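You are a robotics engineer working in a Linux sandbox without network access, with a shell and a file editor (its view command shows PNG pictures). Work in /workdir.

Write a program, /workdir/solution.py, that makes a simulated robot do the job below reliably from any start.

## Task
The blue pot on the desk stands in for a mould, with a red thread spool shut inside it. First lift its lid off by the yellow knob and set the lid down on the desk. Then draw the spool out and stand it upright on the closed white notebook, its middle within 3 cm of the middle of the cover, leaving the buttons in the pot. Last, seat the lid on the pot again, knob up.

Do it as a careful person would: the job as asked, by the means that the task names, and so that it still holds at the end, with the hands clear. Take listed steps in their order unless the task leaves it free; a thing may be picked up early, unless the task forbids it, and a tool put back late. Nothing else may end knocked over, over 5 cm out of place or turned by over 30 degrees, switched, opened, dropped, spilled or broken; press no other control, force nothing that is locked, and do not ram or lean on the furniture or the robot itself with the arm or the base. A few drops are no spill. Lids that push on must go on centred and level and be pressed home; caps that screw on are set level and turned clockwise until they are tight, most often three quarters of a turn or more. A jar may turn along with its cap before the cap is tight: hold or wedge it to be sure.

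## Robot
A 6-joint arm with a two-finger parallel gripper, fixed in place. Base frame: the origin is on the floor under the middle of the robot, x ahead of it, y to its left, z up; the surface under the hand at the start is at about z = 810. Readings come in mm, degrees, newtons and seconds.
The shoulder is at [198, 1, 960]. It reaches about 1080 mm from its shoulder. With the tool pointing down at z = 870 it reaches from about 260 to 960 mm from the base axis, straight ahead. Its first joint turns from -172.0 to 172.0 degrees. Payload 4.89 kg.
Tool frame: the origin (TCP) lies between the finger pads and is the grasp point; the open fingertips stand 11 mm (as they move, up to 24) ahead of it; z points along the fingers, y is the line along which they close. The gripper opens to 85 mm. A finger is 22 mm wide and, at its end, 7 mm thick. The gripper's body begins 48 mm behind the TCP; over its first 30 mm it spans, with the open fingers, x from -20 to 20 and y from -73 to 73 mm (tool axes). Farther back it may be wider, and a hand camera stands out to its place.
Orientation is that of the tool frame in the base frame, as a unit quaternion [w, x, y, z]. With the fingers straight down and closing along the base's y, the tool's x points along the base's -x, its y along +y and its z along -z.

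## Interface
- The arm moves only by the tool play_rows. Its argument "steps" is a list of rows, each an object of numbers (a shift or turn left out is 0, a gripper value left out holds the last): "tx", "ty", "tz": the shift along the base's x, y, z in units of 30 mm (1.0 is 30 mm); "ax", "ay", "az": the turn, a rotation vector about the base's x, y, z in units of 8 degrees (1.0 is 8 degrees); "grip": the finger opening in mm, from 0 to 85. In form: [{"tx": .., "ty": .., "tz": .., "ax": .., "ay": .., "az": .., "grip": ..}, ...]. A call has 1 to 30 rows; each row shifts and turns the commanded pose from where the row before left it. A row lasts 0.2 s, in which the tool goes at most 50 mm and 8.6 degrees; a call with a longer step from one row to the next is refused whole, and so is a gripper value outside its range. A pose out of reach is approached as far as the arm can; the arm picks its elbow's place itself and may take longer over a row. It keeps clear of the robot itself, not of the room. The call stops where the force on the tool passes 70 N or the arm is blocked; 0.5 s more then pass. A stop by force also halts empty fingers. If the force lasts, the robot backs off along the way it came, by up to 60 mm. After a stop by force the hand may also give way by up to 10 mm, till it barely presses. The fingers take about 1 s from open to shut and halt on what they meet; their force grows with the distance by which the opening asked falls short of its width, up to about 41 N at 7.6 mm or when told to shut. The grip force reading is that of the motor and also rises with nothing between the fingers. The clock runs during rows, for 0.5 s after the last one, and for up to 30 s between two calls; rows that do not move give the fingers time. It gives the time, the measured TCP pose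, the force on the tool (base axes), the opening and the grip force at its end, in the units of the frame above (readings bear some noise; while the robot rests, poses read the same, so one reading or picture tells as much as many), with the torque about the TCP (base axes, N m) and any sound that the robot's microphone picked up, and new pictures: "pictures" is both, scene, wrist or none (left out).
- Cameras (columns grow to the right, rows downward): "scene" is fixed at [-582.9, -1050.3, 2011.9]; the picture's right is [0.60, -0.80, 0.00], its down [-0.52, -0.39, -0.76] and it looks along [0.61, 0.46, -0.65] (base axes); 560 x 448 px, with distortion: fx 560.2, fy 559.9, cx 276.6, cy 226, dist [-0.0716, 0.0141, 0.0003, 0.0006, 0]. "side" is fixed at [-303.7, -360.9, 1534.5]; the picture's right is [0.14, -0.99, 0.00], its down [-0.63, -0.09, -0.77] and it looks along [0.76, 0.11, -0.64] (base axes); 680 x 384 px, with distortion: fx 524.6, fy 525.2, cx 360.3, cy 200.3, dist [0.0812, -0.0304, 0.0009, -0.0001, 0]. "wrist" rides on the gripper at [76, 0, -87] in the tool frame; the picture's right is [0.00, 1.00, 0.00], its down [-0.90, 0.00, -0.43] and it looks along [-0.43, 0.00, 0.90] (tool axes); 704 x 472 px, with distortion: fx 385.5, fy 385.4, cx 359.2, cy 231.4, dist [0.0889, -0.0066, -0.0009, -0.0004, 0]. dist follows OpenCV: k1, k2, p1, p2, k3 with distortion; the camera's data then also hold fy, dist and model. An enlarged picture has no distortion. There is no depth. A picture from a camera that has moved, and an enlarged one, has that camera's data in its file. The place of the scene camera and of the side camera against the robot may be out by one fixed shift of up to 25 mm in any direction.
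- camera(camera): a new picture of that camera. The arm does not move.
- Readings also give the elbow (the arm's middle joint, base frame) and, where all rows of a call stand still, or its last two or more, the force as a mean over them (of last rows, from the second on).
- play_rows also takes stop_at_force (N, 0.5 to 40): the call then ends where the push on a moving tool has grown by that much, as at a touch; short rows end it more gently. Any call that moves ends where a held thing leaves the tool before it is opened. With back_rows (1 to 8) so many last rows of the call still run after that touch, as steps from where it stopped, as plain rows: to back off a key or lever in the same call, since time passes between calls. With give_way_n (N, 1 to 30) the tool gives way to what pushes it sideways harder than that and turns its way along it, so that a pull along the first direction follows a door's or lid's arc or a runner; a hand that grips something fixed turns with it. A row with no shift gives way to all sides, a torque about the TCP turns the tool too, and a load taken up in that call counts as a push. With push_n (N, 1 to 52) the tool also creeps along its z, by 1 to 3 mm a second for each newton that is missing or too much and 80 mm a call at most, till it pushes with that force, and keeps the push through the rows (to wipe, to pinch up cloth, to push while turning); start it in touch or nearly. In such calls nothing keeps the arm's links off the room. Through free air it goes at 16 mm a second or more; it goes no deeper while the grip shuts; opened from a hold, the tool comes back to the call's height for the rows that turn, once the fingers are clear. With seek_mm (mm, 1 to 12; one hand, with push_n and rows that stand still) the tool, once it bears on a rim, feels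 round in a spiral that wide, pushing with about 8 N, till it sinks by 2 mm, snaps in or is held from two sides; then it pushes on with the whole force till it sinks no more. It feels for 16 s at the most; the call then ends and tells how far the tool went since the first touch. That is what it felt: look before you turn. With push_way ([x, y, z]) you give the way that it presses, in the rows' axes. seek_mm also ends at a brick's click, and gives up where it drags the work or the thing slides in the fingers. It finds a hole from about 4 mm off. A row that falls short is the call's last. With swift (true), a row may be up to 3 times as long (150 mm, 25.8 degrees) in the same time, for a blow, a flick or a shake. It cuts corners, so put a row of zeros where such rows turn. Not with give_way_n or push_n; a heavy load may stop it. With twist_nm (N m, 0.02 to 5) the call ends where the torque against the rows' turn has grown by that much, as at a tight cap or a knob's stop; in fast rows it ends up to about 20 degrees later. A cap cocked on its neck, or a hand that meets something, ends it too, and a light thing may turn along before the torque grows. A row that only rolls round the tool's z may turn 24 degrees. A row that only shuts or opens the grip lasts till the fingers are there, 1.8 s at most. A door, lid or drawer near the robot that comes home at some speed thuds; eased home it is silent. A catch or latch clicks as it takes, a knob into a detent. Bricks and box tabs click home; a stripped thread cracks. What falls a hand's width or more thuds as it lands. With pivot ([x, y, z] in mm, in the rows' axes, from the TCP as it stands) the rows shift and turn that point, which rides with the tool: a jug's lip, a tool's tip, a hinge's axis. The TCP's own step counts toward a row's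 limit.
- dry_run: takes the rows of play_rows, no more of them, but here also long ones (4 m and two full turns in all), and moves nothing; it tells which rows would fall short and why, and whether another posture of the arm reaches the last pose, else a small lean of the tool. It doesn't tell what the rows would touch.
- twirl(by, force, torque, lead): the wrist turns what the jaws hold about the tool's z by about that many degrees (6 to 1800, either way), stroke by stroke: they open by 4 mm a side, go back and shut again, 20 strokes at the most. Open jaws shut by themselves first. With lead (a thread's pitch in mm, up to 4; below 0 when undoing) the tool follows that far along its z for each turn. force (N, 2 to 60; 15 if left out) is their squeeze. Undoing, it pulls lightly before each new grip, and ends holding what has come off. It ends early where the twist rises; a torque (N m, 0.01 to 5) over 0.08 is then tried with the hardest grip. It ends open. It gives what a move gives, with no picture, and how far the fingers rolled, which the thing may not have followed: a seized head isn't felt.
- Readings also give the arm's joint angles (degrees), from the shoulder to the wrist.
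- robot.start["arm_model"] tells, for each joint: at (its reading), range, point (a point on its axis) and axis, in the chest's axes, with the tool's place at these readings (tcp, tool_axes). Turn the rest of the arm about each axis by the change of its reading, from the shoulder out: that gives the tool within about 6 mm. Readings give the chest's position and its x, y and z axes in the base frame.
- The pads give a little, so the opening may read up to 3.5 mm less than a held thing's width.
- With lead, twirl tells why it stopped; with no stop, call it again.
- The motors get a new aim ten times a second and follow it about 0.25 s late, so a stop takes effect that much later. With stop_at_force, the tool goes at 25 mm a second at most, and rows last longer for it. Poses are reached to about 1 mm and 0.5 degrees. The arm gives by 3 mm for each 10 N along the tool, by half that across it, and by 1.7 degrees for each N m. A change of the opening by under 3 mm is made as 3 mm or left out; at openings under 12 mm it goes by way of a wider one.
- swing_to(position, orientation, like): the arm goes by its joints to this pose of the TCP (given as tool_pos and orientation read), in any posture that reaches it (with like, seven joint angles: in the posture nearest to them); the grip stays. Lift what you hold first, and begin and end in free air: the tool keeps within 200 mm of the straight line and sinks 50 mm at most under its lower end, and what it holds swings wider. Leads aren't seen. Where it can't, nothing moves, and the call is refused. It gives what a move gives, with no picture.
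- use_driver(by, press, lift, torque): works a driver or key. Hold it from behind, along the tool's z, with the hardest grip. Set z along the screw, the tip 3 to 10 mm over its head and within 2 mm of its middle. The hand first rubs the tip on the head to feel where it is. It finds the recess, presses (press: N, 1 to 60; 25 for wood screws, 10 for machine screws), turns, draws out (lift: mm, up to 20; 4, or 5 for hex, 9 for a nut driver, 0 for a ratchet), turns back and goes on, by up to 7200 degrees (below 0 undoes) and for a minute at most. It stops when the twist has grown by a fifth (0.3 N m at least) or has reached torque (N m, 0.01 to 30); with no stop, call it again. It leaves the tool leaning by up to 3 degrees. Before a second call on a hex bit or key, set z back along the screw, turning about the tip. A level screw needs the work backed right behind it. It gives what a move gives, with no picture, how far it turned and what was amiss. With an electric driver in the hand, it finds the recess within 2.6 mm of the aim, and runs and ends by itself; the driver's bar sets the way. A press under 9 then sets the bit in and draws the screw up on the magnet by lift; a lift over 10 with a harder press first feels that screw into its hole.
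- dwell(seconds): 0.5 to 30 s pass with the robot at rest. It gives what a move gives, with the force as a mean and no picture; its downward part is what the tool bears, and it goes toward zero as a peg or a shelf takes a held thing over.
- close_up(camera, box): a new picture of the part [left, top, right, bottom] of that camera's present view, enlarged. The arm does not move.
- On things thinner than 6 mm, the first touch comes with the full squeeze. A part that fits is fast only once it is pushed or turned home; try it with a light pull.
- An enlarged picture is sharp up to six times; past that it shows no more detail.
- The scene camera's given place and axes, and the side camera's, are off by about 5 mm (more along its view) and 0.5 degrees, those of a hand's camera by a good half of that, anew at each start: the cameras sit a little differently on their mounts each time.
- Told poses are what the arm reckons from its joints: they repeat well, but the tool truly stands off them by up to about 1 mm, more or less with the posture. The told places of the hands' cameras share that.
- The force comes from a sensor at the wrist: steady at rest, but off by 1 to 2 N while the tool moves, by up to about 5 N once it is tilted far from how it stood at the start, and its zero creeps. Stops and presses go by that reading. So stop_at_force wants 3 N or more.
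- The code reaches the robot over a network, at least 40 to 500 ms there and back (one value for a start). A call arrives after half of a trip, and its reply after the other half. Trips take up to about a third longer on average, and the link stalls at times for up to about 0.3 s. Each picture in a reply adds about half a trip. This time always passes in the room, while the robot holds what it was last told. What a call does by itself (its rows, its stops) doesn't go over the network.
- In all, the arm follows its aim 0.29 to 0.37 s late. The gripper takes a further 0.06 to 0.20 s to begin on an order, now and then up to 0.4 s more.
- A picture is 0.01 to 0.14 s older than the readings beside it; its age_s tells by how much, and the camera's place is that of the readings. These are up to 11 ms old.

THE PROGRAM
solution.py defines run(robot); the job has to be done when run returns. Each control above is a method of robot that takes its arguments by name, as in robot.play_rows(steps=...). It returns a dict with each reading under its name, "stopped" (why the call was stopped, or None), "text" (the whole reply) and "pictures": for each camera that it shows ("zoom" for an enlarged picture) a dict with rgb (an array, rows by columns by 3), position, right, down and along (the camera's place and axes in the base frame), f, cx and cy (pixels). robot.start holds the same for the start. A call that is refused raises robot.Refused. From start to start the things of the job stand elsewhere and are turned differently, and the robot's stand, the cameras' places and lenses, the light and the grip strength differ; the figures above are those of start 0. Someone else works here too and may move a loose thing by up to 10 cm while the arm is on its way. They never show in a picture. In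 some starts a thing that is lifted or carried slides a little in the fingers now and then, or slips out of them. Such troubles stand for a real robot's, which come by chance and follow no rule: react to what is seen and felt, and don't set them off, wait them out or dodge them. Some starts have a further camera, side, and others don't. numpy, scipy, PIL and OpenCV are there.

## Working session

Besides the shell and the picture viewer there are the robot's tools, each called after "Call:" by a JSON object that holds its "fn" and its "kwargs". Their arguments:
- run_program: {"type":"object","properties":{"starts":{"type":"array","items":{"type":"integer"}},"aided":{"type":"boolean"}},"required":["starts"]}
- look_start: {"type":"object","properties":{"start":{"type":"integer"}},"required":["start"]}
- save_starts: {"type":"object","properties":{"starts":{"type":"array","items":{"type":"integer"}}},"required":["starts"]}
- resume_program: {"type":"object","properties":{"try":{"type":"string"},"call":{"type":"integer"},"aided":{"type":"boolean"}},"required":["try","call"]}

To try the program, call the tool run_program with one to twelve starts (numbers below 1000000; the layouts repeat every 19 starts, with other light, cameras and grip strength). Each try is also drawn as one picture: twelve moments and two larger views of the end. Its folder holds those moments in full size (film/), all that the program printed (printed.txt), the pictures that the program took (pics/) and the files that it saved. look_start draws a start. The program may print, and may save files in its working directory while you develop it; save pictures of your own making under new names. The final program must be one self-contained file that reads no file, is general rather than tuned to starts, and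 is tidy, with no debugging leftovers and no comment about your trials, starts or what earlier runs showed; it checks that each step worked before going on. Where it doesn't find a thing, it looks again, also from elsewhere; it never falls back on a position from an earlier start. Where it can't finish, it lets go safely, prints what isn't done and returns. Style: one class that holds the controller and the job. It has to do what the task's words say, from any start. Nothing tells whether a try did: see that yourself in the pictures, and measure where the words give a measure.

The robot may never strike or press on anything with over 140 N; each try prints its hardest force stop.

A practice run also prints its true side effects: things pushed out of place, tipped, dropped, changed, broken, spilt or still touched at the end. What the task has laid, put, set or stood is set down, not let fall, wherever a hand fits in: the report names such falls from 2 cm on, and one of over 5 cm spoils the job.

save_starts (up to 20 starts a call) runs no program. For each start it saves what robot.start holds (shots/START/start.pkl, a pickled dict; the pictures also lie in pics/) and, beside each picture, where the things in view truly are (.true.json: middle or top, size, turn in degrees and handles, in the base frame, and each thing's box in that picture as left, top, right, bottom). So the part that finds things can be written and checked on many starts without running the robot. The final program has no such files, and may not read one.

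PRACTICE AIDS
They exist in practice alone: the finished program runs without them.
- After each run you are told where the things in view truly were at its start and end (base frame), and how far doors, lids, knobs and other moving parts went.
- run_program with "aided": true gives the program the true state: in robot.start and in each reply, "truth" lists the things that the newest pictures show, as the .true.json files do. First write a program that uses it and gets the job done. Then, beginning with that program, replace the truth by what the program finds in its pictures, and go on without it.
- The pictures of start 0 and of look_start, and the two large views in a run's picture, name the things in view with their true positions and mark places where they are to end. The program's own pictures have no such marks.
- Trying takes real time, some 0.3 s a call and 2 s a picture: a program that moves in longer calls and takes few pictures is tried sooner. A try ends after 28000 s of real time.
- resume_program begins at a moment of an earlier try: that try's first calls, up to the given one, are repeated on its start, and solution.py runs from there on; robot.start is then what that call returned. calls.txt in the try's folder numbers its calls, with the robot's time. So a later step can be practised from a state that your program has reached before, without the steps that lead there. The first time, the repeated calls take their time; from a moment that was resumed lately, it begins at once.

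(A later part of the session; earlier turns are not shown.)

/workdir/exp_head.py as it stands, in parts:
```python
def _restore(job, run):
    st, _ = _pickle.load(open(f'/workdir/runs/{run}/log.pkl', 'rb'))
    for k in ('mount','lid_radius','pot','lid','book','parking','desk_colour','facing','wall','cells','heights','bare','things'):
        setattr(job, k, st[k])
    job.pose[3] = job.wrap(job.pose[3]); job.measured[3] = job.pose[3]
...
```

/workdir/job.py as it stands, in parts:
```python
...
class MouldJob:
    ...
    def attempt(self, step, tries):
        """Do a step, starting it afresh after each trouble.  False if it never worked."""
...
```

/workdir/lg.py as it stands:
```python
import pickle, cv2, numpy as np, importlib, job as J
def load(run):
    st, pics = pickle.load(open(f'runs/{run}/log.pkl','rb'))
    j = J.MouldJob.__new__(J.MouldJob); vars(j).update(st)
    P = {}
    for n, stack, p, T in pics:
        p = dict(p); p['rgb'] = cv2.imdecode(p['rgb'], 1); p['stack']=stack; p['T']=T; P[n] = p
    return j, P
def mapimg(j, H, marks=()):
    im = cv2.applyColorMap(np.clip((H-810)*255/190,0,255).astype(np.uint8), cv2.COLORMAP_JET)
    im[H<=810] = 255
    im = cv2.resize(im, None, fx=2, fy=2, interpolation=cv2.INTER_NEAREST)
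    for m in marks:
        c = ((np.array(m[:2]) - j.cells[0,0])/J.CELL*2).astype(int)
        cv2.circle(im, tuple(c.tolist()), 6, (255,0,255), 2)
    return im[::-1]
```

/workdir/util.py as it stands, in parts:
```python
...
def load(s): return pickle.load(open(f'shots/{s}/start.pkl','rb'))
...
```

```bash
cd /workdir; sed -n 800,1200p job.py; cat tail.py
```

```text
            self.move(probe, stride=8)
            self.feel(self.raised(probe, SPOOL_TOP_IN_POT + 12 - probe[2]), force=3, stride=1)
            heights.append(self.measured[2])
            hover = self.raised(hover, heights[0] + 6 - hover[2])
            self.move(self.raised(self.pose, hover[2] - self.pose[2]), stride=8)
        tried = np.arange(-RIM_PERIOD / 2, RIM_PERIOD / 2, 0.25)
        phase = (turns - tried[:, None]) / RIM_PERIOD % 1
        floors = heights - 13.2 * phase * (1 - phase)
        best = floors.std(axis=1).argmin()
        return hover[3] + tried[best], floors[best].mean()

    def draw_spool(self):
        """Pinch the spool's top as deep as the pot's rim lets the hand in.  False if it's gone."""
        self.find_open_pot()
        self.note_things()
        goal = self.over_notebook(PINCH)
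        yaw = self.roomiest_yaw(self.pot, POT_RIM + 10, 34, POT_RIM, wish=goal[3])
        picture = self.travel(self.at(self.pot, POT_RIM + 39, yaw), grip=34, look=True)
        middle = self.circle_in(picture, POT_RIM, POT_RADIUS)
        self.require(middle is not None and self.apart(middle, self.pot) < 4, "the pot has moved")
        self.pot = middle
        top = self.spool_top_in(picture)
        if top is None:
            self.hopeless = self.spool_lies_in_pot(picture)
            self.require(not self.hopeless, "the spool lies in the pot, deeper than the hand goes")
            return False
        offset = self.apart(top, self.pot)
        place = self.pot + (top - self.pot) * max(1 - 4 / max(offset, 1), 0)
        if offset > 2.5:
            yaw = self.facing + self.wrap(2 * (self.heading(top - self.pot) - self.facing)) / 2
        hover = self.at(place, SPOOL_TOP_IN_POT + FINGER_TIP + 6, yaw)
        self.move(self.raised(hover, self.pose[2] - hover[2]))
        self.require(not self.feel(hover, force=6, stride=5), "the hand did not fit into the pot")
        yaw, floor = self.deepest_yaw(hover)
        route = self.route(self.at(place, POT_RIM + 66, yaw), goal, SPOOL_LOAD)
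        self.move(self.at(place, self.pose[2], yaw))
        self.move(self.at(place, floor + 1, yaw), stride=2)
        self.jaws(30.5)                # the knuckles draw in, and the hand can sink further
        self.press(4)
        self.grip(26, 26.7, 30)
        self.move(self.raised(self.pose, 12), *route, stride=45)
        self.require(self.holding(), "the spool did not come along")
        return True

    def spool_grasp(self, middle, yaw, pitch=0.0):
        """The pose that holds a spool with the fingertips just short of what it lies on."""
        across, along = np.abs(self.towards(pitch))[::-1]
        depth = (SPOOL_RADIUS - 2.5 - 11 * across) / along
        return self.backed(self.at(middle, middle[2], yaw, pitch), FINGER_TIP - depth)

    def grasp_cost(self, pose, opening, support):
        """The crowding at a grasp and on the way in, with more weight on the tall things."""
        if abs(pose[3] - self.heading(pose)) > 140:
            return np.inf
        stretch = max(self.apart(self.backed(pose, WRIST), [0, 0]) - REACH[1], 0)
        return stretch + sum(self.crowding(way, opening, margin=3, support=support)
                             + 3 * self.crowding(way, opening, margin=12, support=DESK + 105)
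                             for way in (pose, self.backed(pose, 45)))

    def take_spool(self, grasp, opening, middle, axis):
        """Grip the spool where it stands or lies, and lift it a little."""
        near = self.backed(grasp, 45)
        self.travel(self.overhead(near), grip=opening)
        self.require(not self.feel(near, force=5, stride=5), "the hand met something on its way")
        self.require(self.thread_misfit([self.look()], middle)(middle, axis) < 0.45,
                     "the spool is no longer where it was")
        if self.feel(grasp, force=5, stride=5):
            self.require(np.linalg.norm((self.measured - grasp)[:3]) < 6,
                         "the fingers met something beside the spool")
            self.move(self.backed(self.pose, 2))
        self.grip(0, 13, opening - 5)
        self.move(self.backed(self.pose, 20), stride=10)

    def swing(self, middle, heading, angle, support):
        """The roomier of the two ways to tip a spool up by that angle: cost, grasp and end."""
        plans = []
        for turn, sign in ((0, 1), (180, -1)):
            yaw = self.facing + self.wrap(heading + turn - self.facing)
            grasp = self.spool_grasp(middle, yaw, sign * angle / 2)
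            end = self.spool_grasp(np.r_[middle[:2], support + SPOOL_HALF], yaw, -sign * angle / 2)
            plans.append((sum(self.grasp_cost(pose, 40, support) for pose in (grasp, end)),
                          grasp, end))
        return min(plans, key=lambda plan: plan[0])

    def choose_bench(self, near):
        """The crowding at, and the place of, a bare patch where a spool can be tipped up."""
        fit = (self.room() > 45) & self.in_reach(self.cells) & (self.from_wall(self.cells) > 130)
        for thing in (self.lid, self.pot):
            fit &= self.apart(self.cells, thing) > LID_RADIUS + 45
        places = self.cells[::8, ::8][fit[::8, ::8]]
        self.require(len(places), "no free patch of desk was found for the spool")
        options = []
        for place in sorted(places, key=lambda place: self.apart(place, near)):
            middle = np.r_[place, DESK + SPOOL_RADIUS]
            costs = {heading: self.swing(middle, heading, 90, DESK)[0]
                     for heading in (self.facing - 90, self.facing + 90)}
            options.append((max(costs.values()), middle))
            if options[-1][0] == 0:
                break
        return min(options, key=lambda option: option[0])

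    def right_spool(self, middle, axis):
        """One move towards standing a fallen spool: tip it up, or lay it where there's room."""
        elevation = np.degrees(np.arcsin(axis[2]))
        extent = SPOOL_HALF * abs(axis[2]) + SPOOL_RADIUS * np.hypot(*axis[:2])
        support = max(middle[2] - extent, DESK)
        headings = self.facing + np.arange(0, 360, 30) if elevation < -60 else [self.heading(axis)]
        cost, grasp, end = min((self.swing(middle, heading, min(90 - elevation, 90), support)
                                for heading in headings), key=lambda plan: plan[0])
        bench_cost, bench = self.choose_bench(middle)
        tried = self.failed_grasps
        if cost < bench_cost + 15 and not -60 < elevation < -6 and "swing" not in tried:
            tried.add("swing")
            self.take_spool(grasp, 40, middle, axis)
            self.move(self.raised(grasp, 24), self.raised(end, 20))
            self.touch_down(end[2] - 16)
        else:
            options = [(self.grasp_cost(grasp, opening, support) + abs(pitch) / 10, (turn, pitch),
                        grasp, opening)
                       for turn, opening in ((0, 40), (180, 40), (90, 55), (270, 55))
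                       for pitch in (0, -15, 15, -30, 30)
                       for yaw in [self.facing + self.wrap(self.heading(axis) + turn - self.facing)]
                       for grasp in [self.spool_grasp(middle, yaw, pitch)]
                       if (turn, pitch) not in tried and (opening == 40 or elevation > -60)]
            cost, (turn, pitch), grasp, opening = min(options, key=lambda option: option[0])
            self.hopeless = cost > 600
            self.require(not self.hopeless, "the spool lies where the hand does not fit")
            tried.add((turn, pitch))
            if elevation < -60:
                bench[2] = DESK + SPOOL_HALF
            yaws = [self.facing + self.wrap(side + turn) for side in (-90, 90)]
            yaw = min((yaw for yaw in yaws if abs(yaw - self.facing) < 100),
                      key=lambda yaw: abs(yaw - grasp[3]))
            end = self.spool_grasp(bench, yaw, pitch)
            self.take_spool(grasp, opening, middle, axis)
            self.carry(self.raised(end, 20), SPOOL_LOAD * [1, 1, 0.4, 1.5])
            self.touch_down(end[2] - 10)
        self.release()
        tried.clear()
        return self.pose[:2] + 45 * self.rotation(self.pose).apply(UP)[:2]

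    def fetch_spool(self):
        """Find the spool on the desk, stand it up if it has fallen, and take it from above."""
        pictures = self.survey()
        self.find_notebook(pictures, self.book, 150)
        places = [place for picture in pictures for place in self.threads_in(picture)
                  if self.apart(place, self.pot) > POT_RADIUS - 15]
        self.require(places, "the spool was not found")
        near = min(places, key=lambda place: self.apart(places, place).sum())
        for _ in range(8):
            middle, axis, views = self.locate_spool(near)
            pictures += views
            self.map_desk(self.overview + pictures)
            self.note_things()
            if axis[2] > 0.95:
                support = middle[2] - SPOOL_HALF
                yaw = self.roomiest_yaw(middle, middle[2] + 13, 40, support)
                self.take_spool(self.spool_grasp(middle, yaw), 40, middle, axis)
                return
            near = self.right_spool(middle, axis)
        raise RuntimeError("the spool could not be stood up")

    def over_notebook(self, overlap):
        """The pose that holds the spool, by that much of its top, just over the cover's middle."""
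        rest = COVER + 2 * SPOOL_HALF - overlap + FINGER_TIP
        return self.at(self.book, rest + 16, self.roomiest_yaw(self.book, rest, 45, COVER))

    def put_on_notebook(self, overlap):
        """Stand the held spool on the cover's middle, following the notebook if it has moved."""
        for _ in range(3):
            self.find_notebook([self.look()], self.book, 110)
            if self.apart(self.book, self.pose) < 8:
                break
            self.note_things()
            self.carry(self.over_notebook(overlap), SPOOL_LOAD - [0, 0, overlap - PINCH, 0])
        self.touch_down(COVER + 2 * SPOOL_HALF - overlap + FINGER_TIP - 28)
        self.release()

    # ------------------------------------------------------------------ the steps

    def search_knob(self):
        """The seated knob's rough place, from any camera, with the arm at one place or another."""
        names = sorted(self.robot.start["pictures"], reverse=True)     # wrist, side, scene
        bearings = self.heading(self.home) + np.array([0, 30, 60, 90, -30])
        for station in [self.home] + [self.at(420 * self.towards(b), CRUISE, b) for b in bearings]:
            self.travel(station, grip=85)
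            knob = self.rough_knob((self.robot.camera(camera=name)["pictures"][name]
                                    for name in names), KNOB_SEATED)
            if knob is not None:
                return knob
        raise RuntimeError("the pot was not found")

    def find_things(self):
        """Find the pot, calibrate the hand's camera on its knob, and map the desk."""
        self.mount = np.zeros(6)
        knob = self.search_knob()
        yaw = self.heading(knob)
        first = self.travel(self.at(knob[:2] - 110 * self.towards(yaw), CRUISE, yaw), look=True)
        knob = self.rough_knob([first], KNOB_SEATED)
        self.require(knob is not None, "the knob was not seen from close by")
        knob = self.rough_knob([self.move(self.at(knob, CRUISE, yaw), look=True)], KNOB_SEATED)
        self.require(knob is not None, "the knob was not seen from above")
        views = [self.move(self.at(knob, z, yaw + turn), look=True)
                 for z, turn in ((CRUISE, -75), (CRUISE, 75), (CRUISE, 0), (CRUISE - 30, 0))]
        self.require(self.calibrate(views), "the views of the knob did not agree")
        views = [first] + views[:3]
        self.learn_desk_colour(views)
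        self.wall = None
        self.map_desk(views)
        self.overview = self.survey(views)
        self.require(self.find_notebook(self.overview, self.pot, 600), "the notebook was not found")
        self.map_desk(self.overview)
        self.choose_parking()

    def open_pot(self):
        """Lift the lid by its knob and set it down on the desk."""
        tilt = self.find_lid()
        if tilt < 3 and abs(self.lid[2] - KNOB_SEATED) < 3 and self.apart(self.lid, self.pot) > 8:
            self.pot = self.lid[:2]
            self.find_notebook(self.survey(), self.book, 150)
            self.choose_parking()
            self.find_lid()
        self.take_lid()
        self.park_lid()
        seen = self.lid_in(self.look())
        self.require(seen is not None, "the lid was not seen on the desk")
        self.lid, tilt = seen
        if tilt > 4 or self.lid[2] > DESK + LID_FOOT + 6:
            self.bare &= self.apart(self.cells, self.parking) > 40
            self.choose_parking()
            raise RuntimeError("the lid does not lie flat on the desk")

    def stand_spool(self):
        """Take the spool, out of the pot or from wherever it is, and stand it on the notebook."""
        self.spool = None
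        if not self.find_notebook([self.view(self.book, self.facing)], self.book, 110):
            self.require(self.find_notebook(self.survey(), self.pot, 600), "the notebook is gone")
        if self.draw_spool():
            self.put_on_notebook(PINCH)
        else:
            self.fetch_spool()
            self.put_on_notebook(FULL_GRIP)
        self.check_spool()

    def check_spool(self):
        middle, axis, pictures = self.locate_spool(self.book)
        self.spool = middle
        self.require(self.find_notebook(pictures, self.book, 110),
                     "the notebook was not seen under the spool")
        self.require(axis[2] > 0.95, "the spool does not stand upright")
        self.require(self.apart(middle, self.book) < 20, "the spool is off the middle of the cover")

    def close_pot(self):
        """Seat the lid on the pot."""
        if self.lid[2] > POT_RIM:
            self.open_pot()
        self.find_open_pot()
        if self.find_lid() > 4:
            self.open_pot()
            self.find_lid()
        edge_at_rest = self.take_lid()
        self.note_things(lid=False)
        rest = KNOB_SEATED + KNOB_GRIP
        self.lid = np.r_[(self.pose[:2] + self.pot) / 2, DESK + LID_FOOT]
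        picture = self.carry(self.at(self.pot, rest + 16, self.facing), LID_LOAD)
        self.lid = np.r_[self.pot, KNOB_SEATED]
        edge = self.edge_in_hand(picture)
        if (edge is None or edge_at_rest is None or self.apart(edge, edge_at_rest) > 7
                or not self.pot_is_below(picture)):
            self.park_lid()
            raise RuntimeError("the lid and the pot are not in line")
        for _ in range(3):
            slid = self.rotation(self.measured).apply(edge - edge_at_rest)
            self.move(self.raised(self.pose, max(rest + 6 - self.pose[2], 0)),
                      self.at(self.pot - slid[:2], rest + 8, self.facing))
            if self.touch_down(rest - 8) < rest + 5:
                self.press(2.5)
            edge = self.edge_in_hand(self.look())
            if edge is None:
                break
            slid = self.rotation(self.measured).apply(edge - edge_at_rest)
            if self.apart(self.measured[:3] + slid, self.pot) < 1.6:
                break
        self.release()
        seen = self.lid_in(self.look())
        self.require(seen is not None, "the lid was not seen on the pot")
        self.lid, tilt = seen
        self.require(tilt < 2.5 and abs(self.lid[2] - KNOB_SEATED) < 2.2
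                     and self.apart(self.lid, self.pot) < 3, "the lid is not seated")

    def pot_is_below(self, picture):
        """With the lid held over the pot's place, no blue may show beside the lid."""
        cells = self.grid(self.pot, 170, 2)
        blue = self.from_above(picture, self.mask(picture, "blue"), cells,
                               self.pose[2] - KNOB_GRIP - LID_EDGE)
        return blue[self.apart(cells, self.pot) > LID_RADIUS + 9].sum() < 60

    def attempt(self, step, tries):
        """Do a step, starting it afresh after each trouble.  False if it never worked."""
        for _ in range(tries):
            try:
                step()
                return True
            except Exception as trouble:
                print(f"{step.__name__.replace('_', ' ')}: {trouble}")
            try:
                self.let_go()
            except self.robot.Refused as trouble:
                print(f"let go: {trouble}")
            if self.hopeless:
                break
        return False

    def run(self):
        steps = [(self.find_things, 4, "finding the things"),
                 (self.open_pot, 6, "setting the lid on the desk"),
                 (self.stand_spool, 12, "standing the spool on the notebook"),
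                 (self.close_pot, 7, "seating the lid")]
        for index, (step, tries, _) in enumerate(steps):
            if not self.attempt(step, tries):
                print("Not done:", ", ".join(name for _, _, name in steps[index:]))
                return
        if not self.attempt(self.check_spool, 2):
            if not all(self.attempt(step, 4) for step in
                       (self.open_pot, self.stand_spool, self.close_pot)):
                print("Not done: the spool was disturbed and could not be put right")
                return
        self.move(self.overhead(self.pose))
        print("Done: the spool stands on the notebook and the lid is seated.")


def run(robot):
    MouldJob(robot).run()


# ---- development logging only
import sys as _sys, pickle as _pickle, traceback as _tb, time as _time
_np = np
class _Proxy:
    def __init__(s, r):
        s.r = r; s.start = r.start; s.Refused = r.Refused; s.f = open('log.txt', 'w'); s.n = 0; s.T = {}; s.pics = []
    def w(s, *a):
        print(*a, file=s.f, flush=True)
    def __getattr__(s, name):
        def call(**k):
            out = getattr(s.r, name)(**k); s.n += 1
            fr = _sys._getframe(1); st = []
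            while fr and fr.f_code.co_name not in ('attempt', 'run'):
                st.append(fr.f_code.co_name); fr = fr.f_back
            st = [x for x in st[::-1] if x not in ('play', 'move', '<genexpr>', '<listcomp>')]
            ch = []
            for t in out.get('truth') or []:
                n = t['name']
                if 'centre' not in t or 'tissue' in n or 'button' in n or 'swab' == n[-4:] or 'key' in n: continue
                o = s.T.get(n)
                if (o is None and n in ('thread spool', 'pot', 'notebook')) or o is not None and (np.abs(np.subtract(o['centre'], t['centre'])).max() > 1.2 or abs(o.get('tilt', 0) - t.get('tilt', 0)) > 1.5):
                    ch.append(f"{n}{[int(x) for x in t['centre']]}y{t.get('yaw')}t{t.get('tilt')}"); s.T[n] = t
                s.T.setdefault(n, t)
            extra = [x for x in out['text'].split('\n') if x.split(':')[0] not in out and 'picture' not in x]
            if name == 'dry_run': s.w(s.n, 'dry', out['text'][:300]); return out
            q = out.get('orientation'); ang = ''
            if q is not None:
                ang = np.round((Rotation.from_quat(np.roll(q, -1)) * FINGERS_DOWN.inv()).as_euler('ZYX', degrees=True)[:2]).astype(int).tolist()
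            s.w(s.n, f"t{out.get('clock', 0):.0f}", '>'.join(st[-3:]), out.get('tool_pos'), ang, 'Fz', out.get('ft_force', [0, 0, 0])[2], 'g', out.get('grip_width'), (out.get('stopped') or '')[:40], *ch, *[e[:60] for e in extra])
            for c, p in (out.get('pictures') or {}).items():
                s.pics.append((s.n, '>'.join(st[-3:]), {**p, 'rgb': cv2.imencode('.png', p['rgb'])[1]}, {n: t for n, t in ((t['name'], t) for t in out.get('truth') or [])}))
            return out
        return call
def _watch(name, px):
    f = getattr(MouldJob, name)
    def g(self, *a, **k):
        t0 = _time.process_time()
        try: r = f(self, *a, **k)
        except Exception as e:
            if not getattr(e, 'seen', 0):
                px.w('   !!', name, repr(e)[:150] if isinstance(e, RuntimeError) else _tb.format_exc()); e.seen = 1
            raise
        if name not in _STEPS:
            show = r[:2] if name == 'locate_spool' else r
            with np.printoptions(precision=1, suppress=True, linewidth=200):
                px.w('   ..', name, ' '.join(str(np.round(x, 2 if name == 'locate_spool' else 1)) if x is not None else 'None' for x in (show if isinstance(show, tuple) else [show])))
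        return r
    g.__name__ = name
    setattr(MouldJob, name, g)
_STEPS = ('find_things', 'open_pot', 'stand_spool', 'close_pot', 'check_spool')
def run(robot):
    px = _Proxy(robot)
    for n in _STEPS + ('lid_in', 'circle_in', 'notebook_in', 'spool_top_in', 'deepest_yaw', 'locate_spool', 'choose_bench'): _watch(n, px)
    job = MouldJob(px)
    try: _main(job)
    finally:
        st = {k: v for k, v in vars(job).items() if k not in ('robot', 'reply')}
        _pickle.dump((st, px.pics), open('log.pkl', 'wb'))
def _main(job): job.run()
```

```bash
cd /workdir; ls runs | tail -30; cat runs/022_start103/printed.txt; cut -c1-200 runs/022_start103/log.txt | sed -n 60,220p; ls -la runs/022_start103
```

```text
019_start37
019_start38
019_start39
019_start40
019_start41
019_start55
020_start41
020_start42
020_start43
020_start44
020_start57
020_start74
021_start45
021_start46
021_start47
021_start76
022_start100
022_start101
022_start102
022_start103
022_start104
022_start105
022_start106
022_start107
022_start108
022_start109
022_start112
022_start114
023_start103
023_start104
stand spool: a move ended early (stopped in row 10: the held thing left the tool; the commanded pose is now the measured one)
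stand spool: the spool is no longer where it was
stand spool: a move ended early (None)
stand spool: a move ended early (None)
stand spool: a move ended early (None)
stand spool: a move ended early (None)
stand spool: a move ended early (None)
stand spool: a move ended early (None)
stand spool: a move ended early (None)
stand spool: a move ended early (None)
stand spool: a move ended early (None)
stand spool: a move ended early (None)
Not done: standing the spool on the notebook, seating the lid
total 1288
drwxr-xr-x  2 agent agent    4096 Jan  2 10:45 .
drwxr-xr-x 93 agent agent    4096 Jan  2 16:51 ..
-rw-r--r--  1 agent agent    8258 Jan  1  1970 calls.txt
-rw-r--r--  1 agent agent 1229370 Jan  1  1970 film.png
-rw-r--r--  1 agent agent     627 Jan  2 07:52 printed.txt
-rw-r--r--  1 agent agent   59114 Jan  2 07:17 solution.pycut: runs/022_start103/log.txt: No such file or directory
```

```bash
cd /workdir; grep -n "close_pot" runs/023_start104/log.txt | head -3; cut -c1-200 runs/023_start104/log.txt | tail -90
```

```text
71:54 t122 close_pot>find_lid>travel [617.6, -273.9, 899.2] [-45, 0] Fz -0.4 g 45.1 
73:55 t0 close_pot>find_lid>look None  Fz 0 g None 
75:56 t124 g>close_pot>take_lid [617.8, -273.9, 894.0] [-45, 0] Fz 0.6 g 45.1 
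42 t91 stand_spool>draw_spool>press [444.5, -389.3, 877.6] [-57, 0] Fz 4.7 g 30.5 
43 t93 draw_spool>grip>jaws [444.2, -389.6, 876.9] [-57, 0] Fz 3.1 g 27.6 
44 t96 g>stand_spool>draw_spool [396.4, -277.8, 904.4] [-45, 0] Fz -0.3 g 27.6  thread spool[396, -278, 864]y-125.0t1
45 t0 stand_spool>put_on_notebook>look None  Fz 0 g None 
   .. notebook_in [ 396.2 -279.8   24. ]
46 t99 put_on_notebook>touch_down>feel [396.4, -278.1, 890.3] [-45, 0] Fz 0.6 g 27.6 stopped in row 7: the force on the tool  thread spool[396, -278, 850]y-125.0t1
47 t100 put_on_notebook>release>jaws [396.4, -278.0, 890.3] [-45, 0] Fz 0.2 g 43.9 
48 t102 stand_spool>put_on_notebook>release [396.3, -277.8, 935.4] [-45, 0] Fz -1.2 g 43.9 
49 t104 locate_spool>view>travel [346.6, -230.0, 1044.4] [-45, 0] Fz 0.0 g 85.2 
50 t107 locate_spool>view>travel [419.6, -208.5, 1045.1] [-110, 0] Fz 0.2 g 85.2 
51 t112 locate_spool>view>travel [330.9, -301.0, 1045.0] [20, 0] Fz -1.0 g 85.2 
   .. locate_spool [ 396.5 -276.9  849.5] [0. 0. 1.]
   .. notebook_in [ 396.2 -277.8   24. ]
52 t117 find_open_pot>view>travel [444.3, -389.3, 1044.6] [-45, 0] Fz -0.6 g 85.2 
   .. circle_in [ 443.8 -389. ]
53 t120 find_lid>view>travel [616.8, -273.7, 1045.1] [-45, 0] Fz -0.7 g 85.2 
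   .. lid_in [ 617.4 -273.3  848.9] 0.4
54 t122 close_pot>find_lid>travel [617.6, -273.9, 899.2] [-45, 0] Fz -0.4 g 45.1 
   .. lid_in [ 617.4 -274.3  849.7] 0.4
55 t0 close_pot>find_lid>look None  Fz 0 g None 
   .. lid_in [ 617.5 -274.3  849.9] 0.4
56 t124 g>close_pot>take_lid [617.8, -273.9, 894.0] [-45, 0] Fz 0.6 g 45.1 
57 t126 close_pot>take_lid>feel [618.1, -274.1, 863.5] [-45, 0] Fz 0.2 g 45.1 
58 t0 close_pot>take_lid>look None  Fz 0 g None 
   .. circle_in [ 618.1 -275.2]
59 t128 take_lid>grip>jaws [618.1, -274.2, 863.6] [-45, 0] Fz 0.4 g 22.3 
60 t129 g>close_pot>take_lid [617.8, -274.1, 879.3] [-45, 0] Fz -1.0 g 22.3  pot lid[617, -274, 851]y-135.0t0
61 t132 g>close_pot>carry [443.4, -389.6, 1005.3] [-45, 0] Fz 0.4 g 22.1  pot lid[443, -389, 978]y-134.0t3
   .. circle_in [ 446.3 -388.5]
62 t134 g>close_pot [440.8, -390.7, 997.0] [-45, 0] Fz -0.2 g 22.1  pot lid[441, -390, 969]y-134.0t3
63 t136 close_pot>touch_down>feel [440.6, -391.1, 990.2] [-45, 0] Fz 0.8 g 22.1 stopped in row 5: the force on the tool  pot lid[441, -390, 963]y-134.0t2
64 t137 g>close_pot>press [441.0, -391.2, 989.6] [-45, 0] Fz 3.2 g 22.1 
65 t0 g>close_pot>look None  Fz 0 g None 
   .. circle_in [ 443.6 -390.8]
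66 t139 close_pot>release>jaws [441.3, -391.2, 987.7] [-45, 0] Fz -0.1 g 37.9  pot lid[441, -391, 960]y-134.0t0
67 t140 g>close_pot>release [440.8, -390.9, 1032.9] [-45, 0] Fz -0.6 g 37.9 
68 t0 g>close_pot>look None  Fz 0 g None 
   .. lid_in [ 440.8 -390.2  975.1] 0.4
   !! close_pot RuntimeError('the lid is not seated')
69 t142 let_go [440.9, -390.8, 1045.4] [-45, 0] Fz -1.0 g 37.9 
70 t143 let_go [440.9, -390.8, 1045.1] [-45, 0] Fz -0.9 g 37.9 
71 t144 find_lid>view>travel [440.8, -390.4, 1045.2] [-45, 0] Fz -0.3 g 84.7 
   .. lid_in [ 440.6 -390.4  975. ] 0.5
72 t146 open_pot>find_lid>travel [440.4, -390.2, 1024.6] [-45, 0] Fz -0.1 g 44.9 
   .. lid_in [ 440.7 -390.6  975. ] 0.4
73 t0 open_pot>find_lid>look None  Fz 0 g None 
   .. lid_in [ 440.7 -390.6  975. ] 0.5
74 t148 g>open_pot>take_lid [440.5, -390.2, 1018.6] [-45, 0] Fz 0.5 g 44.9 
75 t150 open_pot>take_lid>feel [440.8, -390.8, 988.6] [-45, 0] Fz -0.5 g 44.9 
76 t0 open_pot>take_lid>look None  Fz 0 g None 
   .. circle_in [ 441.3 -390.9]
77 t152 take_lid>grip>jaws [440.8, -390.8, 988.8] [-45, 0] Fz 0.4 g 22.3 
78 t153 g>open_pot>take_lid [440.6, -390.4, 1005.1] [-45, 0] Fz -1.4 g 22.3  pot lid[441, -391, 976]y-134.0t0
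79 t156 open_pot>park_lid>carry [617.0, -273.4, 889.5] [-45, 0] Fz -0.5 g 22.3  pot lid[617, -274, 861]y-134.0t0
80 t160 park_lid>touch_down>feel [617.3, -273.8, 863.7] [-45, 0] Fz 0.9 g 22.3 stopped in row 12: the force on the tool pot lid[617, -274, 835]y-134.0t0
81 t161 park_lid>release>jaws [617.3, -273.8, 863.7] [-45, 0] Fz 0.0 g 38.9 
82 t163 open_pot>park_lid>release [617.0, -273.2, 908.6] [-45, 0] Fz -0.3 g 38.9 
83 t0 g>open_pot>look None  Fz 0 g None 
   .. lid_in [ 617.4 -273.8  849.7] 0.4
84 t166 find_open_pot>view>travel [443.1, -389.3, 1045.4] [-45, 0] Fz 0.3 g 84.7 
   .. circle_in [ 443.9 -389. ]
85 t169 find_lid>view>travel [617.0, -273.2, 1044.4] [-45, 0] Fz -0.4 g 84.7 
   .. lid_in [ 617.6 -273.2  849. ] 0.4
86 t171 close_pot>find_lid>travel [616.9, -273.2, 898.8] [-45, 0] Fz 0.0 g 44.9 
   .. lid_in [ 617.3 -273.9  849.9] 0.4
87 t0 close_pot>find_lid>look None  Fz 0 g None 
   .. lid_in [ 617.4 -274.   849.9] 0.3
88 t173 g>close_pot>take_lid [617.2, -274.1, 893.8] [-45, 0] Fz 0.8 g 44.9 
89 t175 close_pot>take_lid>feel [617.5, -274.2, 863.5] [-45, 0] Fz 0.0 g 44.9 
90 t0 close_pot>take_lid>look None  Fz 0 g None 
   .. circle_in [ 618.4 -274.6]
91 t177 take_lid>grip>jaws [617.5, -274.2, 863.7] [-45, 0] Fz 0.5 g 22.3 
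92 t179 g>close_pot>take_lid [617.3, -274.1, 879.7] [-45, 0] Fz -0.5 g 22.3  pot lid[617, -274, 851]y-134.0t0
93 t182 g>close_pot>carry [444.5, -389.0, 1005.7] [-45, 0] Fz -0.2 g 22.3  pot lid[444, -389, 977]y-134.0t0
   .. circle_in [ 444.9 -388.9]
94 t183 g>close_pot [444.3, -389.0, 996.8] [-45, 0] Fz -0.9 g 22.3  pot lid[444, -389, 968]y-134.0t0
95 t185 close_pot>touch_down>feel [444.2, -389.4, 988.7] [-45, 0] Fz 0.7 g 22.3 stopped in row 5: the force on the tool  pot lid[444, -389, 960]y-134.0t0
96 t186 g>close_pot>press [444.2, -389.5, 988.6] [-45, 0] Fz 4.8 g 22.3 
97 t0 g>close_pot>look None  Fz 0 g None 
   .. circle_in [ 444.9 -389.9]
98 t189 close_pot>release>jaws [444.2, -389.5, 988.7] [-45, 0] Fz 0.2 g 38.9 
99 t190 g>close_pot>release [444.0, -389.2, 1031.2] [-45, 0] Fz -1.5 g 38.9 
100 t0 g>close_pot>look None  Fz 0 g None 
   .. lid_in [ 443.8 -389.   974.7] 0.4
101 t193 locate_spool>view>travel [346.8, -228.3, 1044.5] [-45, 0] Fz -0.9 g 84.7 
102 t196 locate_spool>view>travel [418.3, -209.6, 1044.7] [-110, 0] Fz 0.1 g 84.7 
103 t201 locate_spool>view>travel [331.7, -299.6, 1044.8] [20, 0] Fz -0.4 g 84.7 
   .. locate_spool [ 396.3 -276.9  849.5] [0. 0. 1.]
   .. notebook_in [ 396.2 -277.8   24. ]
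104 t204  [331.7, -299.5, 1044.8] [20, 0] Fz -0.6 g 84.7 
```

```bash
cd /workdir; cut -c1-160 runs/022_start103/calls.txt | sed -n 38,110p; cat exp_head.py; cat inj.py; cat t9.py
```

```text
38 84.8 s play_rows
39 85.9 s play_rows
40 87.8 s play_rows
41 88.9 s play_rows
42 90.6 s play_rows
43 92.5 s play_rows
44 95.3 s play_rows
45 96.8 s play_rows
46 98.1 s play_rows
47 99.5 s play_rows
48 100.6 s play_rows
49 102.4 s play_rows
50 104.7 s play_rows
51 106.3 s play_rows
52 110.2 s play_rows
53 115.4 s play_rows
54 118.8 s play_rows
55 122.0 s play_rows
56 125.2 s play_rows
57 129.7 s play_rows
58 132.9 s play_rows
59 137.8 s play_rows
60 143.1 s play_rows
61 149.9 s play_rows
62 150.1 s camera
63 152.9 s play_rows
64 154.6 s play_rows
65 155.8 s play_rows
66 159.4 s play_rows
67 162.1 s play_rows
68 163.6 s play_rows
69 165.3 s play_rows
70 170.0 s play_rows
71 173.2 s play_rows
72 178.0 s play_rows
73 183.3 s play_rows
74 190.2 s play_rows
75 191.6 s play_rows
76 191.8 s camera
77 194.7 s play_rows
78 196.3 s play_rows
79 197.7 s play_rows
80 199.2 s play_rows
81 201.9 s play_rows
82 203.4 s play_rows
83 205.1 s play_rows
84 209.8 s play_rows
85 212.9 s play_rows
86 217.8 s play_rows
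87 224.3 s play_rows
88 231.2 s play_rows
89 231.4 s camera
90 233.0 s play_rows
91 234.5 s play_rows
92 236.4 s play_rows
93 238.6 s play_rows
94 243.2 s play_rows
95 245.6 s play_rows
96 247.2 s play_rows
97 251.1 s play_rows
98 256.2 s play_rows
99 259.7 s play_rows
100 262.9 s play_rows
101 266.1 s play_rows
102 268.2 s play_rows
103 271.4 s play_rows
104 276.2 s play_rows
105 281.6 s play_rows
106 288.6 s play_rows
107 290.1 s play_rows
108 290.3 s camera
109 293.2 s play_rows
110 294.8 s play_rows

def _restore(job, run):
    st, _ = _pickle.load(open(f'/workdir/runs/{run}/log.pkl', 'rb'))
    for k in ('mount','lid_radius','pot','lid','book','parking','desk_colour','facing','wall','cells','heights','bare','things'):
        setattr(job, k, st[k])
    job.pose[3] = job.wrap(job.pose[3]); job.measured[3] = job.pose[3]
def _T(job, name):
    for t in job.reply.get('truth') or []:
        if t['name'] == name: return t
def _say(job, *a):
    with np.printoptions(precision=1, suppress=True, linewidth=200):
        job.robot.w('#', *a)
def _rest(job):
    job.read(job.robot.play_rows(steps=[{}, {}, {}]), 0.0)
    return job.reply['ft_force']

import random as _random
_MODE = 'desk'
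def _main(job):
    px = job.robot; real = px.r; done = []
    class R:
        start = real.start; Refused = real.Refused
        def __getattr__(s, n):
            f = getattr(real, n)
            if n != 'play_rows': return f
            def g(**k):
                rows = k['steps']
                st = [fr.name for fr in _tb.extract_stack()]
                hit = not done and job.held and len(rows) > 5 and (
                    'draw_spool' in st if _MODE in ('desk', 'floor') else _MODE in st)
                if hit:
                    n = len(rows); rnd = _random.Random(_time.time())
                    i = 0 if _MODE == 'floor' else rnd.choice([n - 3, n - 3, n - 2]) if _MODE == 'desk' else rnd.randrange(2, n)
                    rows[i]['grip'] = 34; done.append(1); px.w('# drop at row', i, 'of', n)
                out = f(**k)
                if hit: out['stopped'] = 'the held thing left the tool'
                return out
            return g
    px.r = R()
    job.run()
from lg import *
import sys
for run,k0,k1,mid,ax in (('020_start74',48,62,[342.1,584.5,842],[-.5,-.8,0]),('020_start41',48,62,[369,-415,824],[1,0.07,0]),('019_start41',46,59,[350.5,-253.2,842],[-.1,1,0]),('019_start37',46,71,[589.3,-54.6,824],[-.707,-.707,0]),('019_start55',46,61,[386.1,664.1,838],[.4,.87,-.3])):
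    j,P=load(run)
    j.pot=np.array(P[max(k for k in P if k<40)]['T']['pot']['centre'][:2],float)
    j.lid=np.array([p['T']['pot lid']['centre'] for k,p in P.items() if 20<k<45 and 'pot lid' in p['T']][-1])+[0,0,15.]
    j.spool=None
    ov=[p for k,p in P.items() if 'survey' in p['stack'] or p['stack'].startswith('find_things') or p['stack'].endswith('find_things') if k<14]
    new=[p for k,p in P.items() if k0<k<k1 and 'view' in p['stack']]
    j.map_desk(ov+new); j.note_things()
    mid=np.array(mid); ax=np.array(ax)/np.linalg.norm(ax)
    sup=max(mid[2]-21.5*abs(ax[2])-14*np.hypot(*ax[:2]),810)
    print(run,len(ov),len(new),'swing',round(j.swing(mid,j.heading(ax),90,sup)[0],1),'bench',j.choose_bench(mid))
    for turn,op in ((0,40),(180,40),(90,55),(270,55)):
        print(turn,[round(j.grasp_cost(j.spool_grasp(mid,j.facing+j.wrap(j.heading(ax)+turn-j.facing),p),op,sup)) if abs(j.facing+j.wrap(j.heading(ax)+turn-j.facing)-j.heading(mid))<139 else '-' for p in (-30,-15,0,15,30)])
    if run.endswith('41'): cv2.imwrite('v.png',mapimg(j,j.things,[mid,j.choose_bench(mid)[1]])[40:560,200:720])
```

View /workdir/runs/022_start103/film.png

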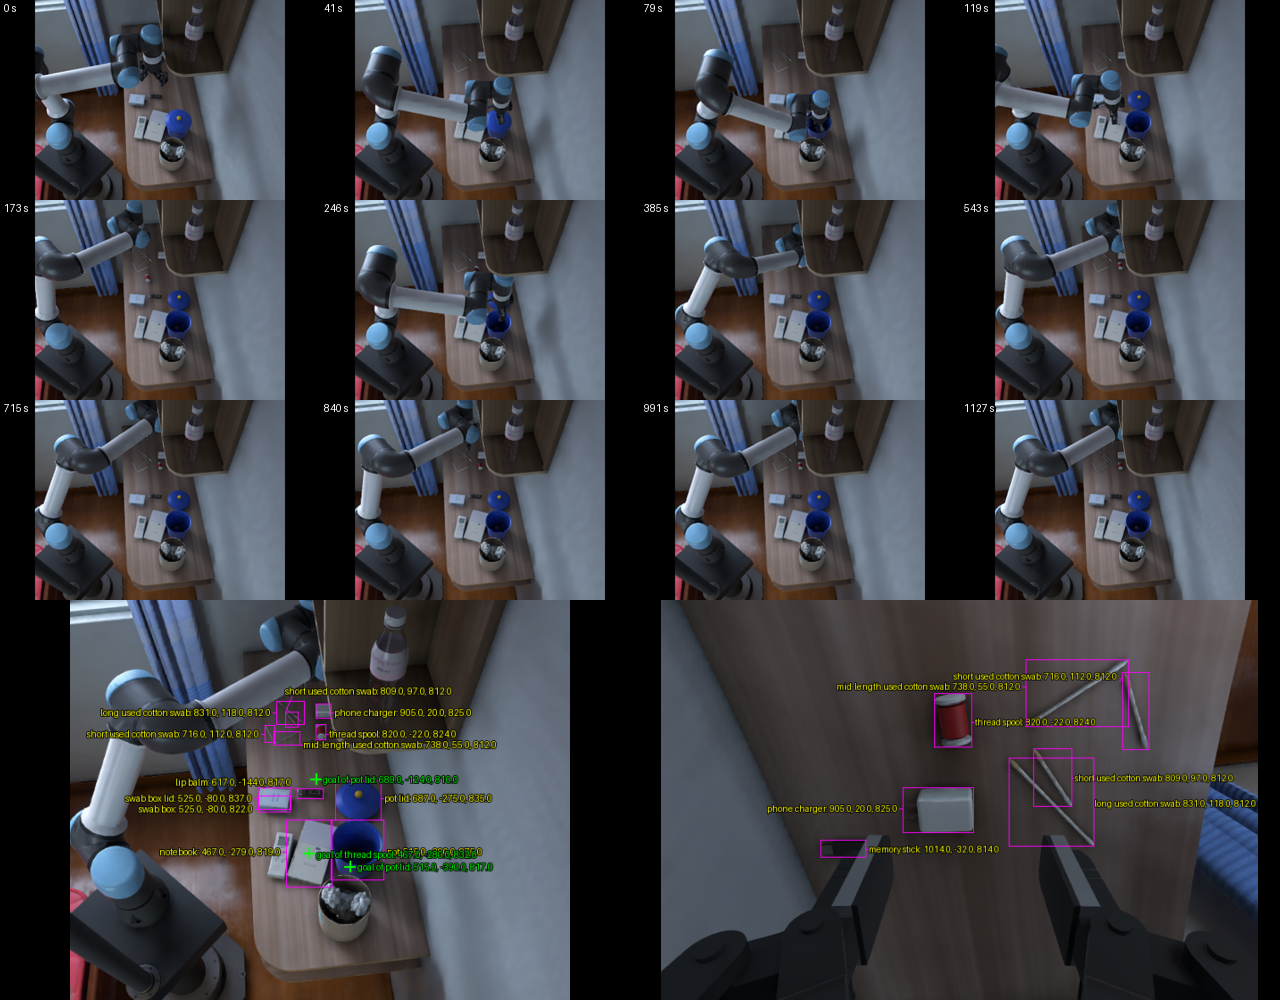

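```bash
cd /workdir; ls -la runs/023_start103; cat lg.py | head -40; cat mk.py; cat ed.py
```

```text
total 31792
drwxr-xr-x  4 agent agent     4096 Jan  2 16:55 .
drwxr-xr-x 93 agent agent     4096 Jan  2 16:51 ..
-rw-r--r--  1 agent agent     1865 Jan  1  1970 calls.txt
drwxr-xr-x  2 agent agent     4096 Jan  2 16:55 film
-rw-r--r--  1 agent agent  1298702 Jan  1  1970 film.png
-rw-r--r--  1 agent agent 31149943 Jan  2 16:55 log.pkl
-rw-r--r--  1 agent agent     9049 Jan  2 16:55 log.txt
drwxr-xr-x  2 agent agent     4096 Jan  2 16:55 pics
-rw-r--r--  1 agent agent      188 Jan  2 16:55 printed.txt
-rw-r--r--  1 agent agent    62593 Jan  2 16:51 solution.py
import pickle, cv2, numpy as np, importlib, job as J
def load(run):
    st, pics = pickle.load(open(f'runs/{run}/log.pkl','rb'))
    j = J.MouldJob.__new__(J.MouldJob); vars(j).update(st)
    P = {}
    for n, stack, p, T in pics:
        p = dict(p); p['rgb'] = cv2.imdecode(p['rgb'], 1); p['stack']=stack; p['T']=T; P[n] = p
    return j, P
def mapimg(j, H, marks=()):
    im = cv2.applyColorMap(np.clip((H-810)*255/190,0,255).astype(np.uint8), cv2.COLORMAP_JET)
    im[H<=810] = 255
    im = cv2.resize(im, None, fx=2, fy=2, interpolation=cv2.INTER_NEAREST)
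    for m in marks:
        c = ((np.array(m[:2]) - j.cells[0,0])/J.CELL*2).astype(int)
        cv2.circle(im, tuple(c.tolist()), 6, (255,0,255), 2)
    return im[::-1]
import sys, cv2, numpy as np
def mont(files, cols, w, out='v.png'):
    ims=[]
    for f in files:
        im=cv2.imread(f) if isinstance(f,str) else f
        h=int(w*0.68); s=min(w/im.shape[1],h/im.shape[0])
        im=cv2.resize(im,None,fx=s,fy=s,interpolation=cv2.INTER_AREA)
        c=np.zeros((h,w,3),np.uint8); c[:im.shape[0],:im.shape[1]]=im[:h,:w]
        if isinstance(f,str): cv2.putText(c,f.split('/')[-1],(4,14),0,0.45,(0,255,0),1)
        ims.append(c)
    while len(ims)%cols: ims.append(np.zeros_like(ims[0]))
    cv2.imwrite(out,np.vstack([np.hstack(ims[i:i+cols]) for i in range(0,len(ims),cols)]))
if __name__=='__main__':
    mont(sys.argv[3:],int(sys.argv[1]),int(sys.argv[2]))
s=open('job.py').read()
def rep(a,b,c=1):
    global s
    assert s.count(a)==c,(a,s.count(a))
    s=s.replace(a,b)
def between(a,b,new):
    global s
    i=s.index(a); k=s.index(b,i); s=s[:i]+new+s[k:]
def save():
    open('job.py','w').write(s); open('solution.py','w').write(s+open('tail.py').read())
    compile(s,'job','exec')
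    for n,l in enumerate(s.split('\n')):
        if len(l)>100: print('long',n+1,len(l))
```

```bash
cd /workdir; cat > x1.py <<'EOF'

def _main(job):
    _restore(job, '023_start103')
    st, _ = _pickle.load(open('/workdir/runs/023_start103/log.pkl', 'rb'))
    job.overview = st['overview']
    job.lid = np.array([687., -275, 850]); job.spool = None
    job.attempt(job.stand_spool, 1)
EOF
cat job.py tail.py exp_head.py x1.py > solution.py
```

```text
(no output)
```

Call:
{"fn": "resume_program", "kwargs": {"try": "022_start103", "call": 120, "aided": true}}

```text
start 103: the program ran to its end; ended at 374 s after 15 calls; force stops 0; side effects: thread red tipped; picture: runs/024_start103/film.png
truly, at the start (base frame, mm): pot lid middle [515.0, -390.0, 960.0], turned -135.0 degrees; wall desk top top [689.0, -124.0, 810.0], turned -135.0 degrees; notebook middle [467.0, -279.0, 819.0], turned -67.0 degrees; pot middle [515.0, -390.0, 875.0], turned -135.0 degrees; water bottle middle [576.0, -372.0, 1491.0], turned -75.0 degrees; crumpled tissue middle [354.0, -432.0, 957.0], turned -125.0 degrees; notebook cover middle [468.0, -282.0, 828.0], turned to -0.0 degrees (shut 0.0, open 170.0); remote power key middle [409.0, -211.0, 829.0], slid to -0.0 (shut 0.0, open 2.0); remote plus key middle [396.0, -230.0, 829.0], slid to -0.0 (shut 0.0, open 2.0); remote minus key middle [385.0, -212.0, 829.0], slid to -0.0 (shut 0.0, open 2.0); crumpled tissue middle [385.0, -499.0, 945.0], turned -161.0 degrees; remote control middle [402.0, -215.0, 819.0], turned -60.0 degrees; swab box lid middle [525.0, -80.0, 837.0], turned -147.0 degrees; crumpled tissue middle [378.0, -457.0, 904.0], turned -131.0 degrees; lip balm middle [617.0, -144.0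, 817.0], turned -147.0 degrees; swab box middle [525.0, -80.0, 822.0], turned -147.0 degrees
truly, at the end (base frame, mm): pot lid middle [687.0, -275.0, 835.0], turned -136.0 degrees; wall desk top top [689.0, -124.0, 810.0], turned -135.0 degrees; thread spool middle [821.0, -22.0, 824.0], turned -45.0 degrees; notebook middle [467.0, -279.0, 819.0], turned -67.0 degrees; pot middle [515.0, -390.0, 875.0], turned -135.0 degrees; phone charger middle [905.0, 20.0, 825.0], turned -141.0 degrees; mid-length used cotton swab middle [738.0, 55.0, 812.0], turned -19.0 degrees; short used cotton swab middle [809.0, 97.0, 812.0], turned -107.0 degrees; long used cotton swab middle [831.0, 118.0, 812.0], turned -99.0 degrees; short used cotton swab middle [716.0, 112.0, 812.0], turned -116.0 degrees; memory stick middle [1014.0, -32.0, 814.0], turned -143.0 degrees; lip balm middle [617.0, -144.0, 817.0], turned -147.0 degrees; swab box lid middle [525.0, -80.0, 837.0], turned -147.0 degrees; swab box middle [525.0, -80.0, 822.0], turned -147.0 degrees
truly, parts that move: notebook cover turns from 0 (shut) to 170 (open) degrees: -0 at the start, -0 to -0 on the way, -0 at the end; remote power key slides from 0 (shut) to 2 (open) mm: -0 at the start, -0 to -0 on the way, -0 at the end; remote plus key slides from 0 (shut) to 2 (open) mm: -0 at the start, -0 to -0 on the way, -0 at the end; remote minus key slides from 0 (shut) to 2 (open) mm: -0 at the start, -0 to -0 on the way, -0 at the end
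stand spool: a move ended early (None)
```

```bash
cd /workdir; cut -c1-220 runs/024_start103/log.txt
```

```text
1 t329 stand_spool>view>travel [466.4, -277.3, 1045.4] [-45, 0] Fz -0.1 g 85.2  notebook[467, -279, 819]y-67.0t0 pot[515, -390, 875]y-135.0t0
   .. notebook_in [ 467.  -279.3   24. ]
2 t332 find_open_pot>view>travel [514.9, -388.4, 1044.5] [-45, 0] Fz 0.0 g 85.2 
   .. circle_in [ 515.2 -388.4]
3 t333 stand_spool>draw_spool>travel [515.5, -388.8, 980.0] [-45, 0] Fz 0.4 g 34.0 
   .. circle_in [ 515.  -388.8]
   .. spool_top_in None
4 t337 survey>view>travel [515.5, -388.6, 1045.8] [-120, 0] Fz 0.2 g 85.2 
5 t342 survey>view>travel [515.3, -388.5, 1044.5] [30, 0] Fz 0.5 g 85.2 
6 t346 survey>view>travel [424.3, -297.6, 1045.0] [-45, 0] Fz -0.4 g 85.2 
7 t349 survey>view>travel [587.7, -134.6, 1045.3] [-45, 0] Fz -0.3 g 85.2  thread spool[821, -22, 824]y-45.0t90
8 t352 survey>view>travel [750.3, 27.0, 1045.3] [-45, 0] Fz 0.1 g 85.2 
   .. notebook_in [ 467.  -277.3   24. ]
9 t355 locate_spool>view>travel [769.2, 32.2, 1044.4] [-45, 0] Fz -0.1 g 85.2 
10 t358 locate_spool>view>travel [842.0, 48.3, 1044.6] [-110, 0] Fz -0.2 g 85.2 
11 t363 locate_spool>view>travel [754.9, -43.4, 1045.0] [20, 0] Fz 0.0 g 85.2 
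   .. locate_spool [820.1 -20.7 824. ] [0.7 0.7 0. ]
   .. choose_bench 161.7 [819.  -20.8 824. ]
12 t370 right_spool>take_spool>travel [817.9, -6.6, 1024.2] [36, 30] Fz 4.5 g 40.0 
   !! stand_spool RuntimeError('a move ended early (None)')
13 t371 let_go>jaws [817.7, -6.8, 1024.1] [36, 30] Fz 4.4 g 56.0 
14 t372 let_go [817.9, -7.0, 1014.9] [36, 30] Fz 4.5 g 56.0 
15 t374 let_go [817.6, -6.9, 1045.3] [36, 0] Fz -0.9 g 56.0 
```

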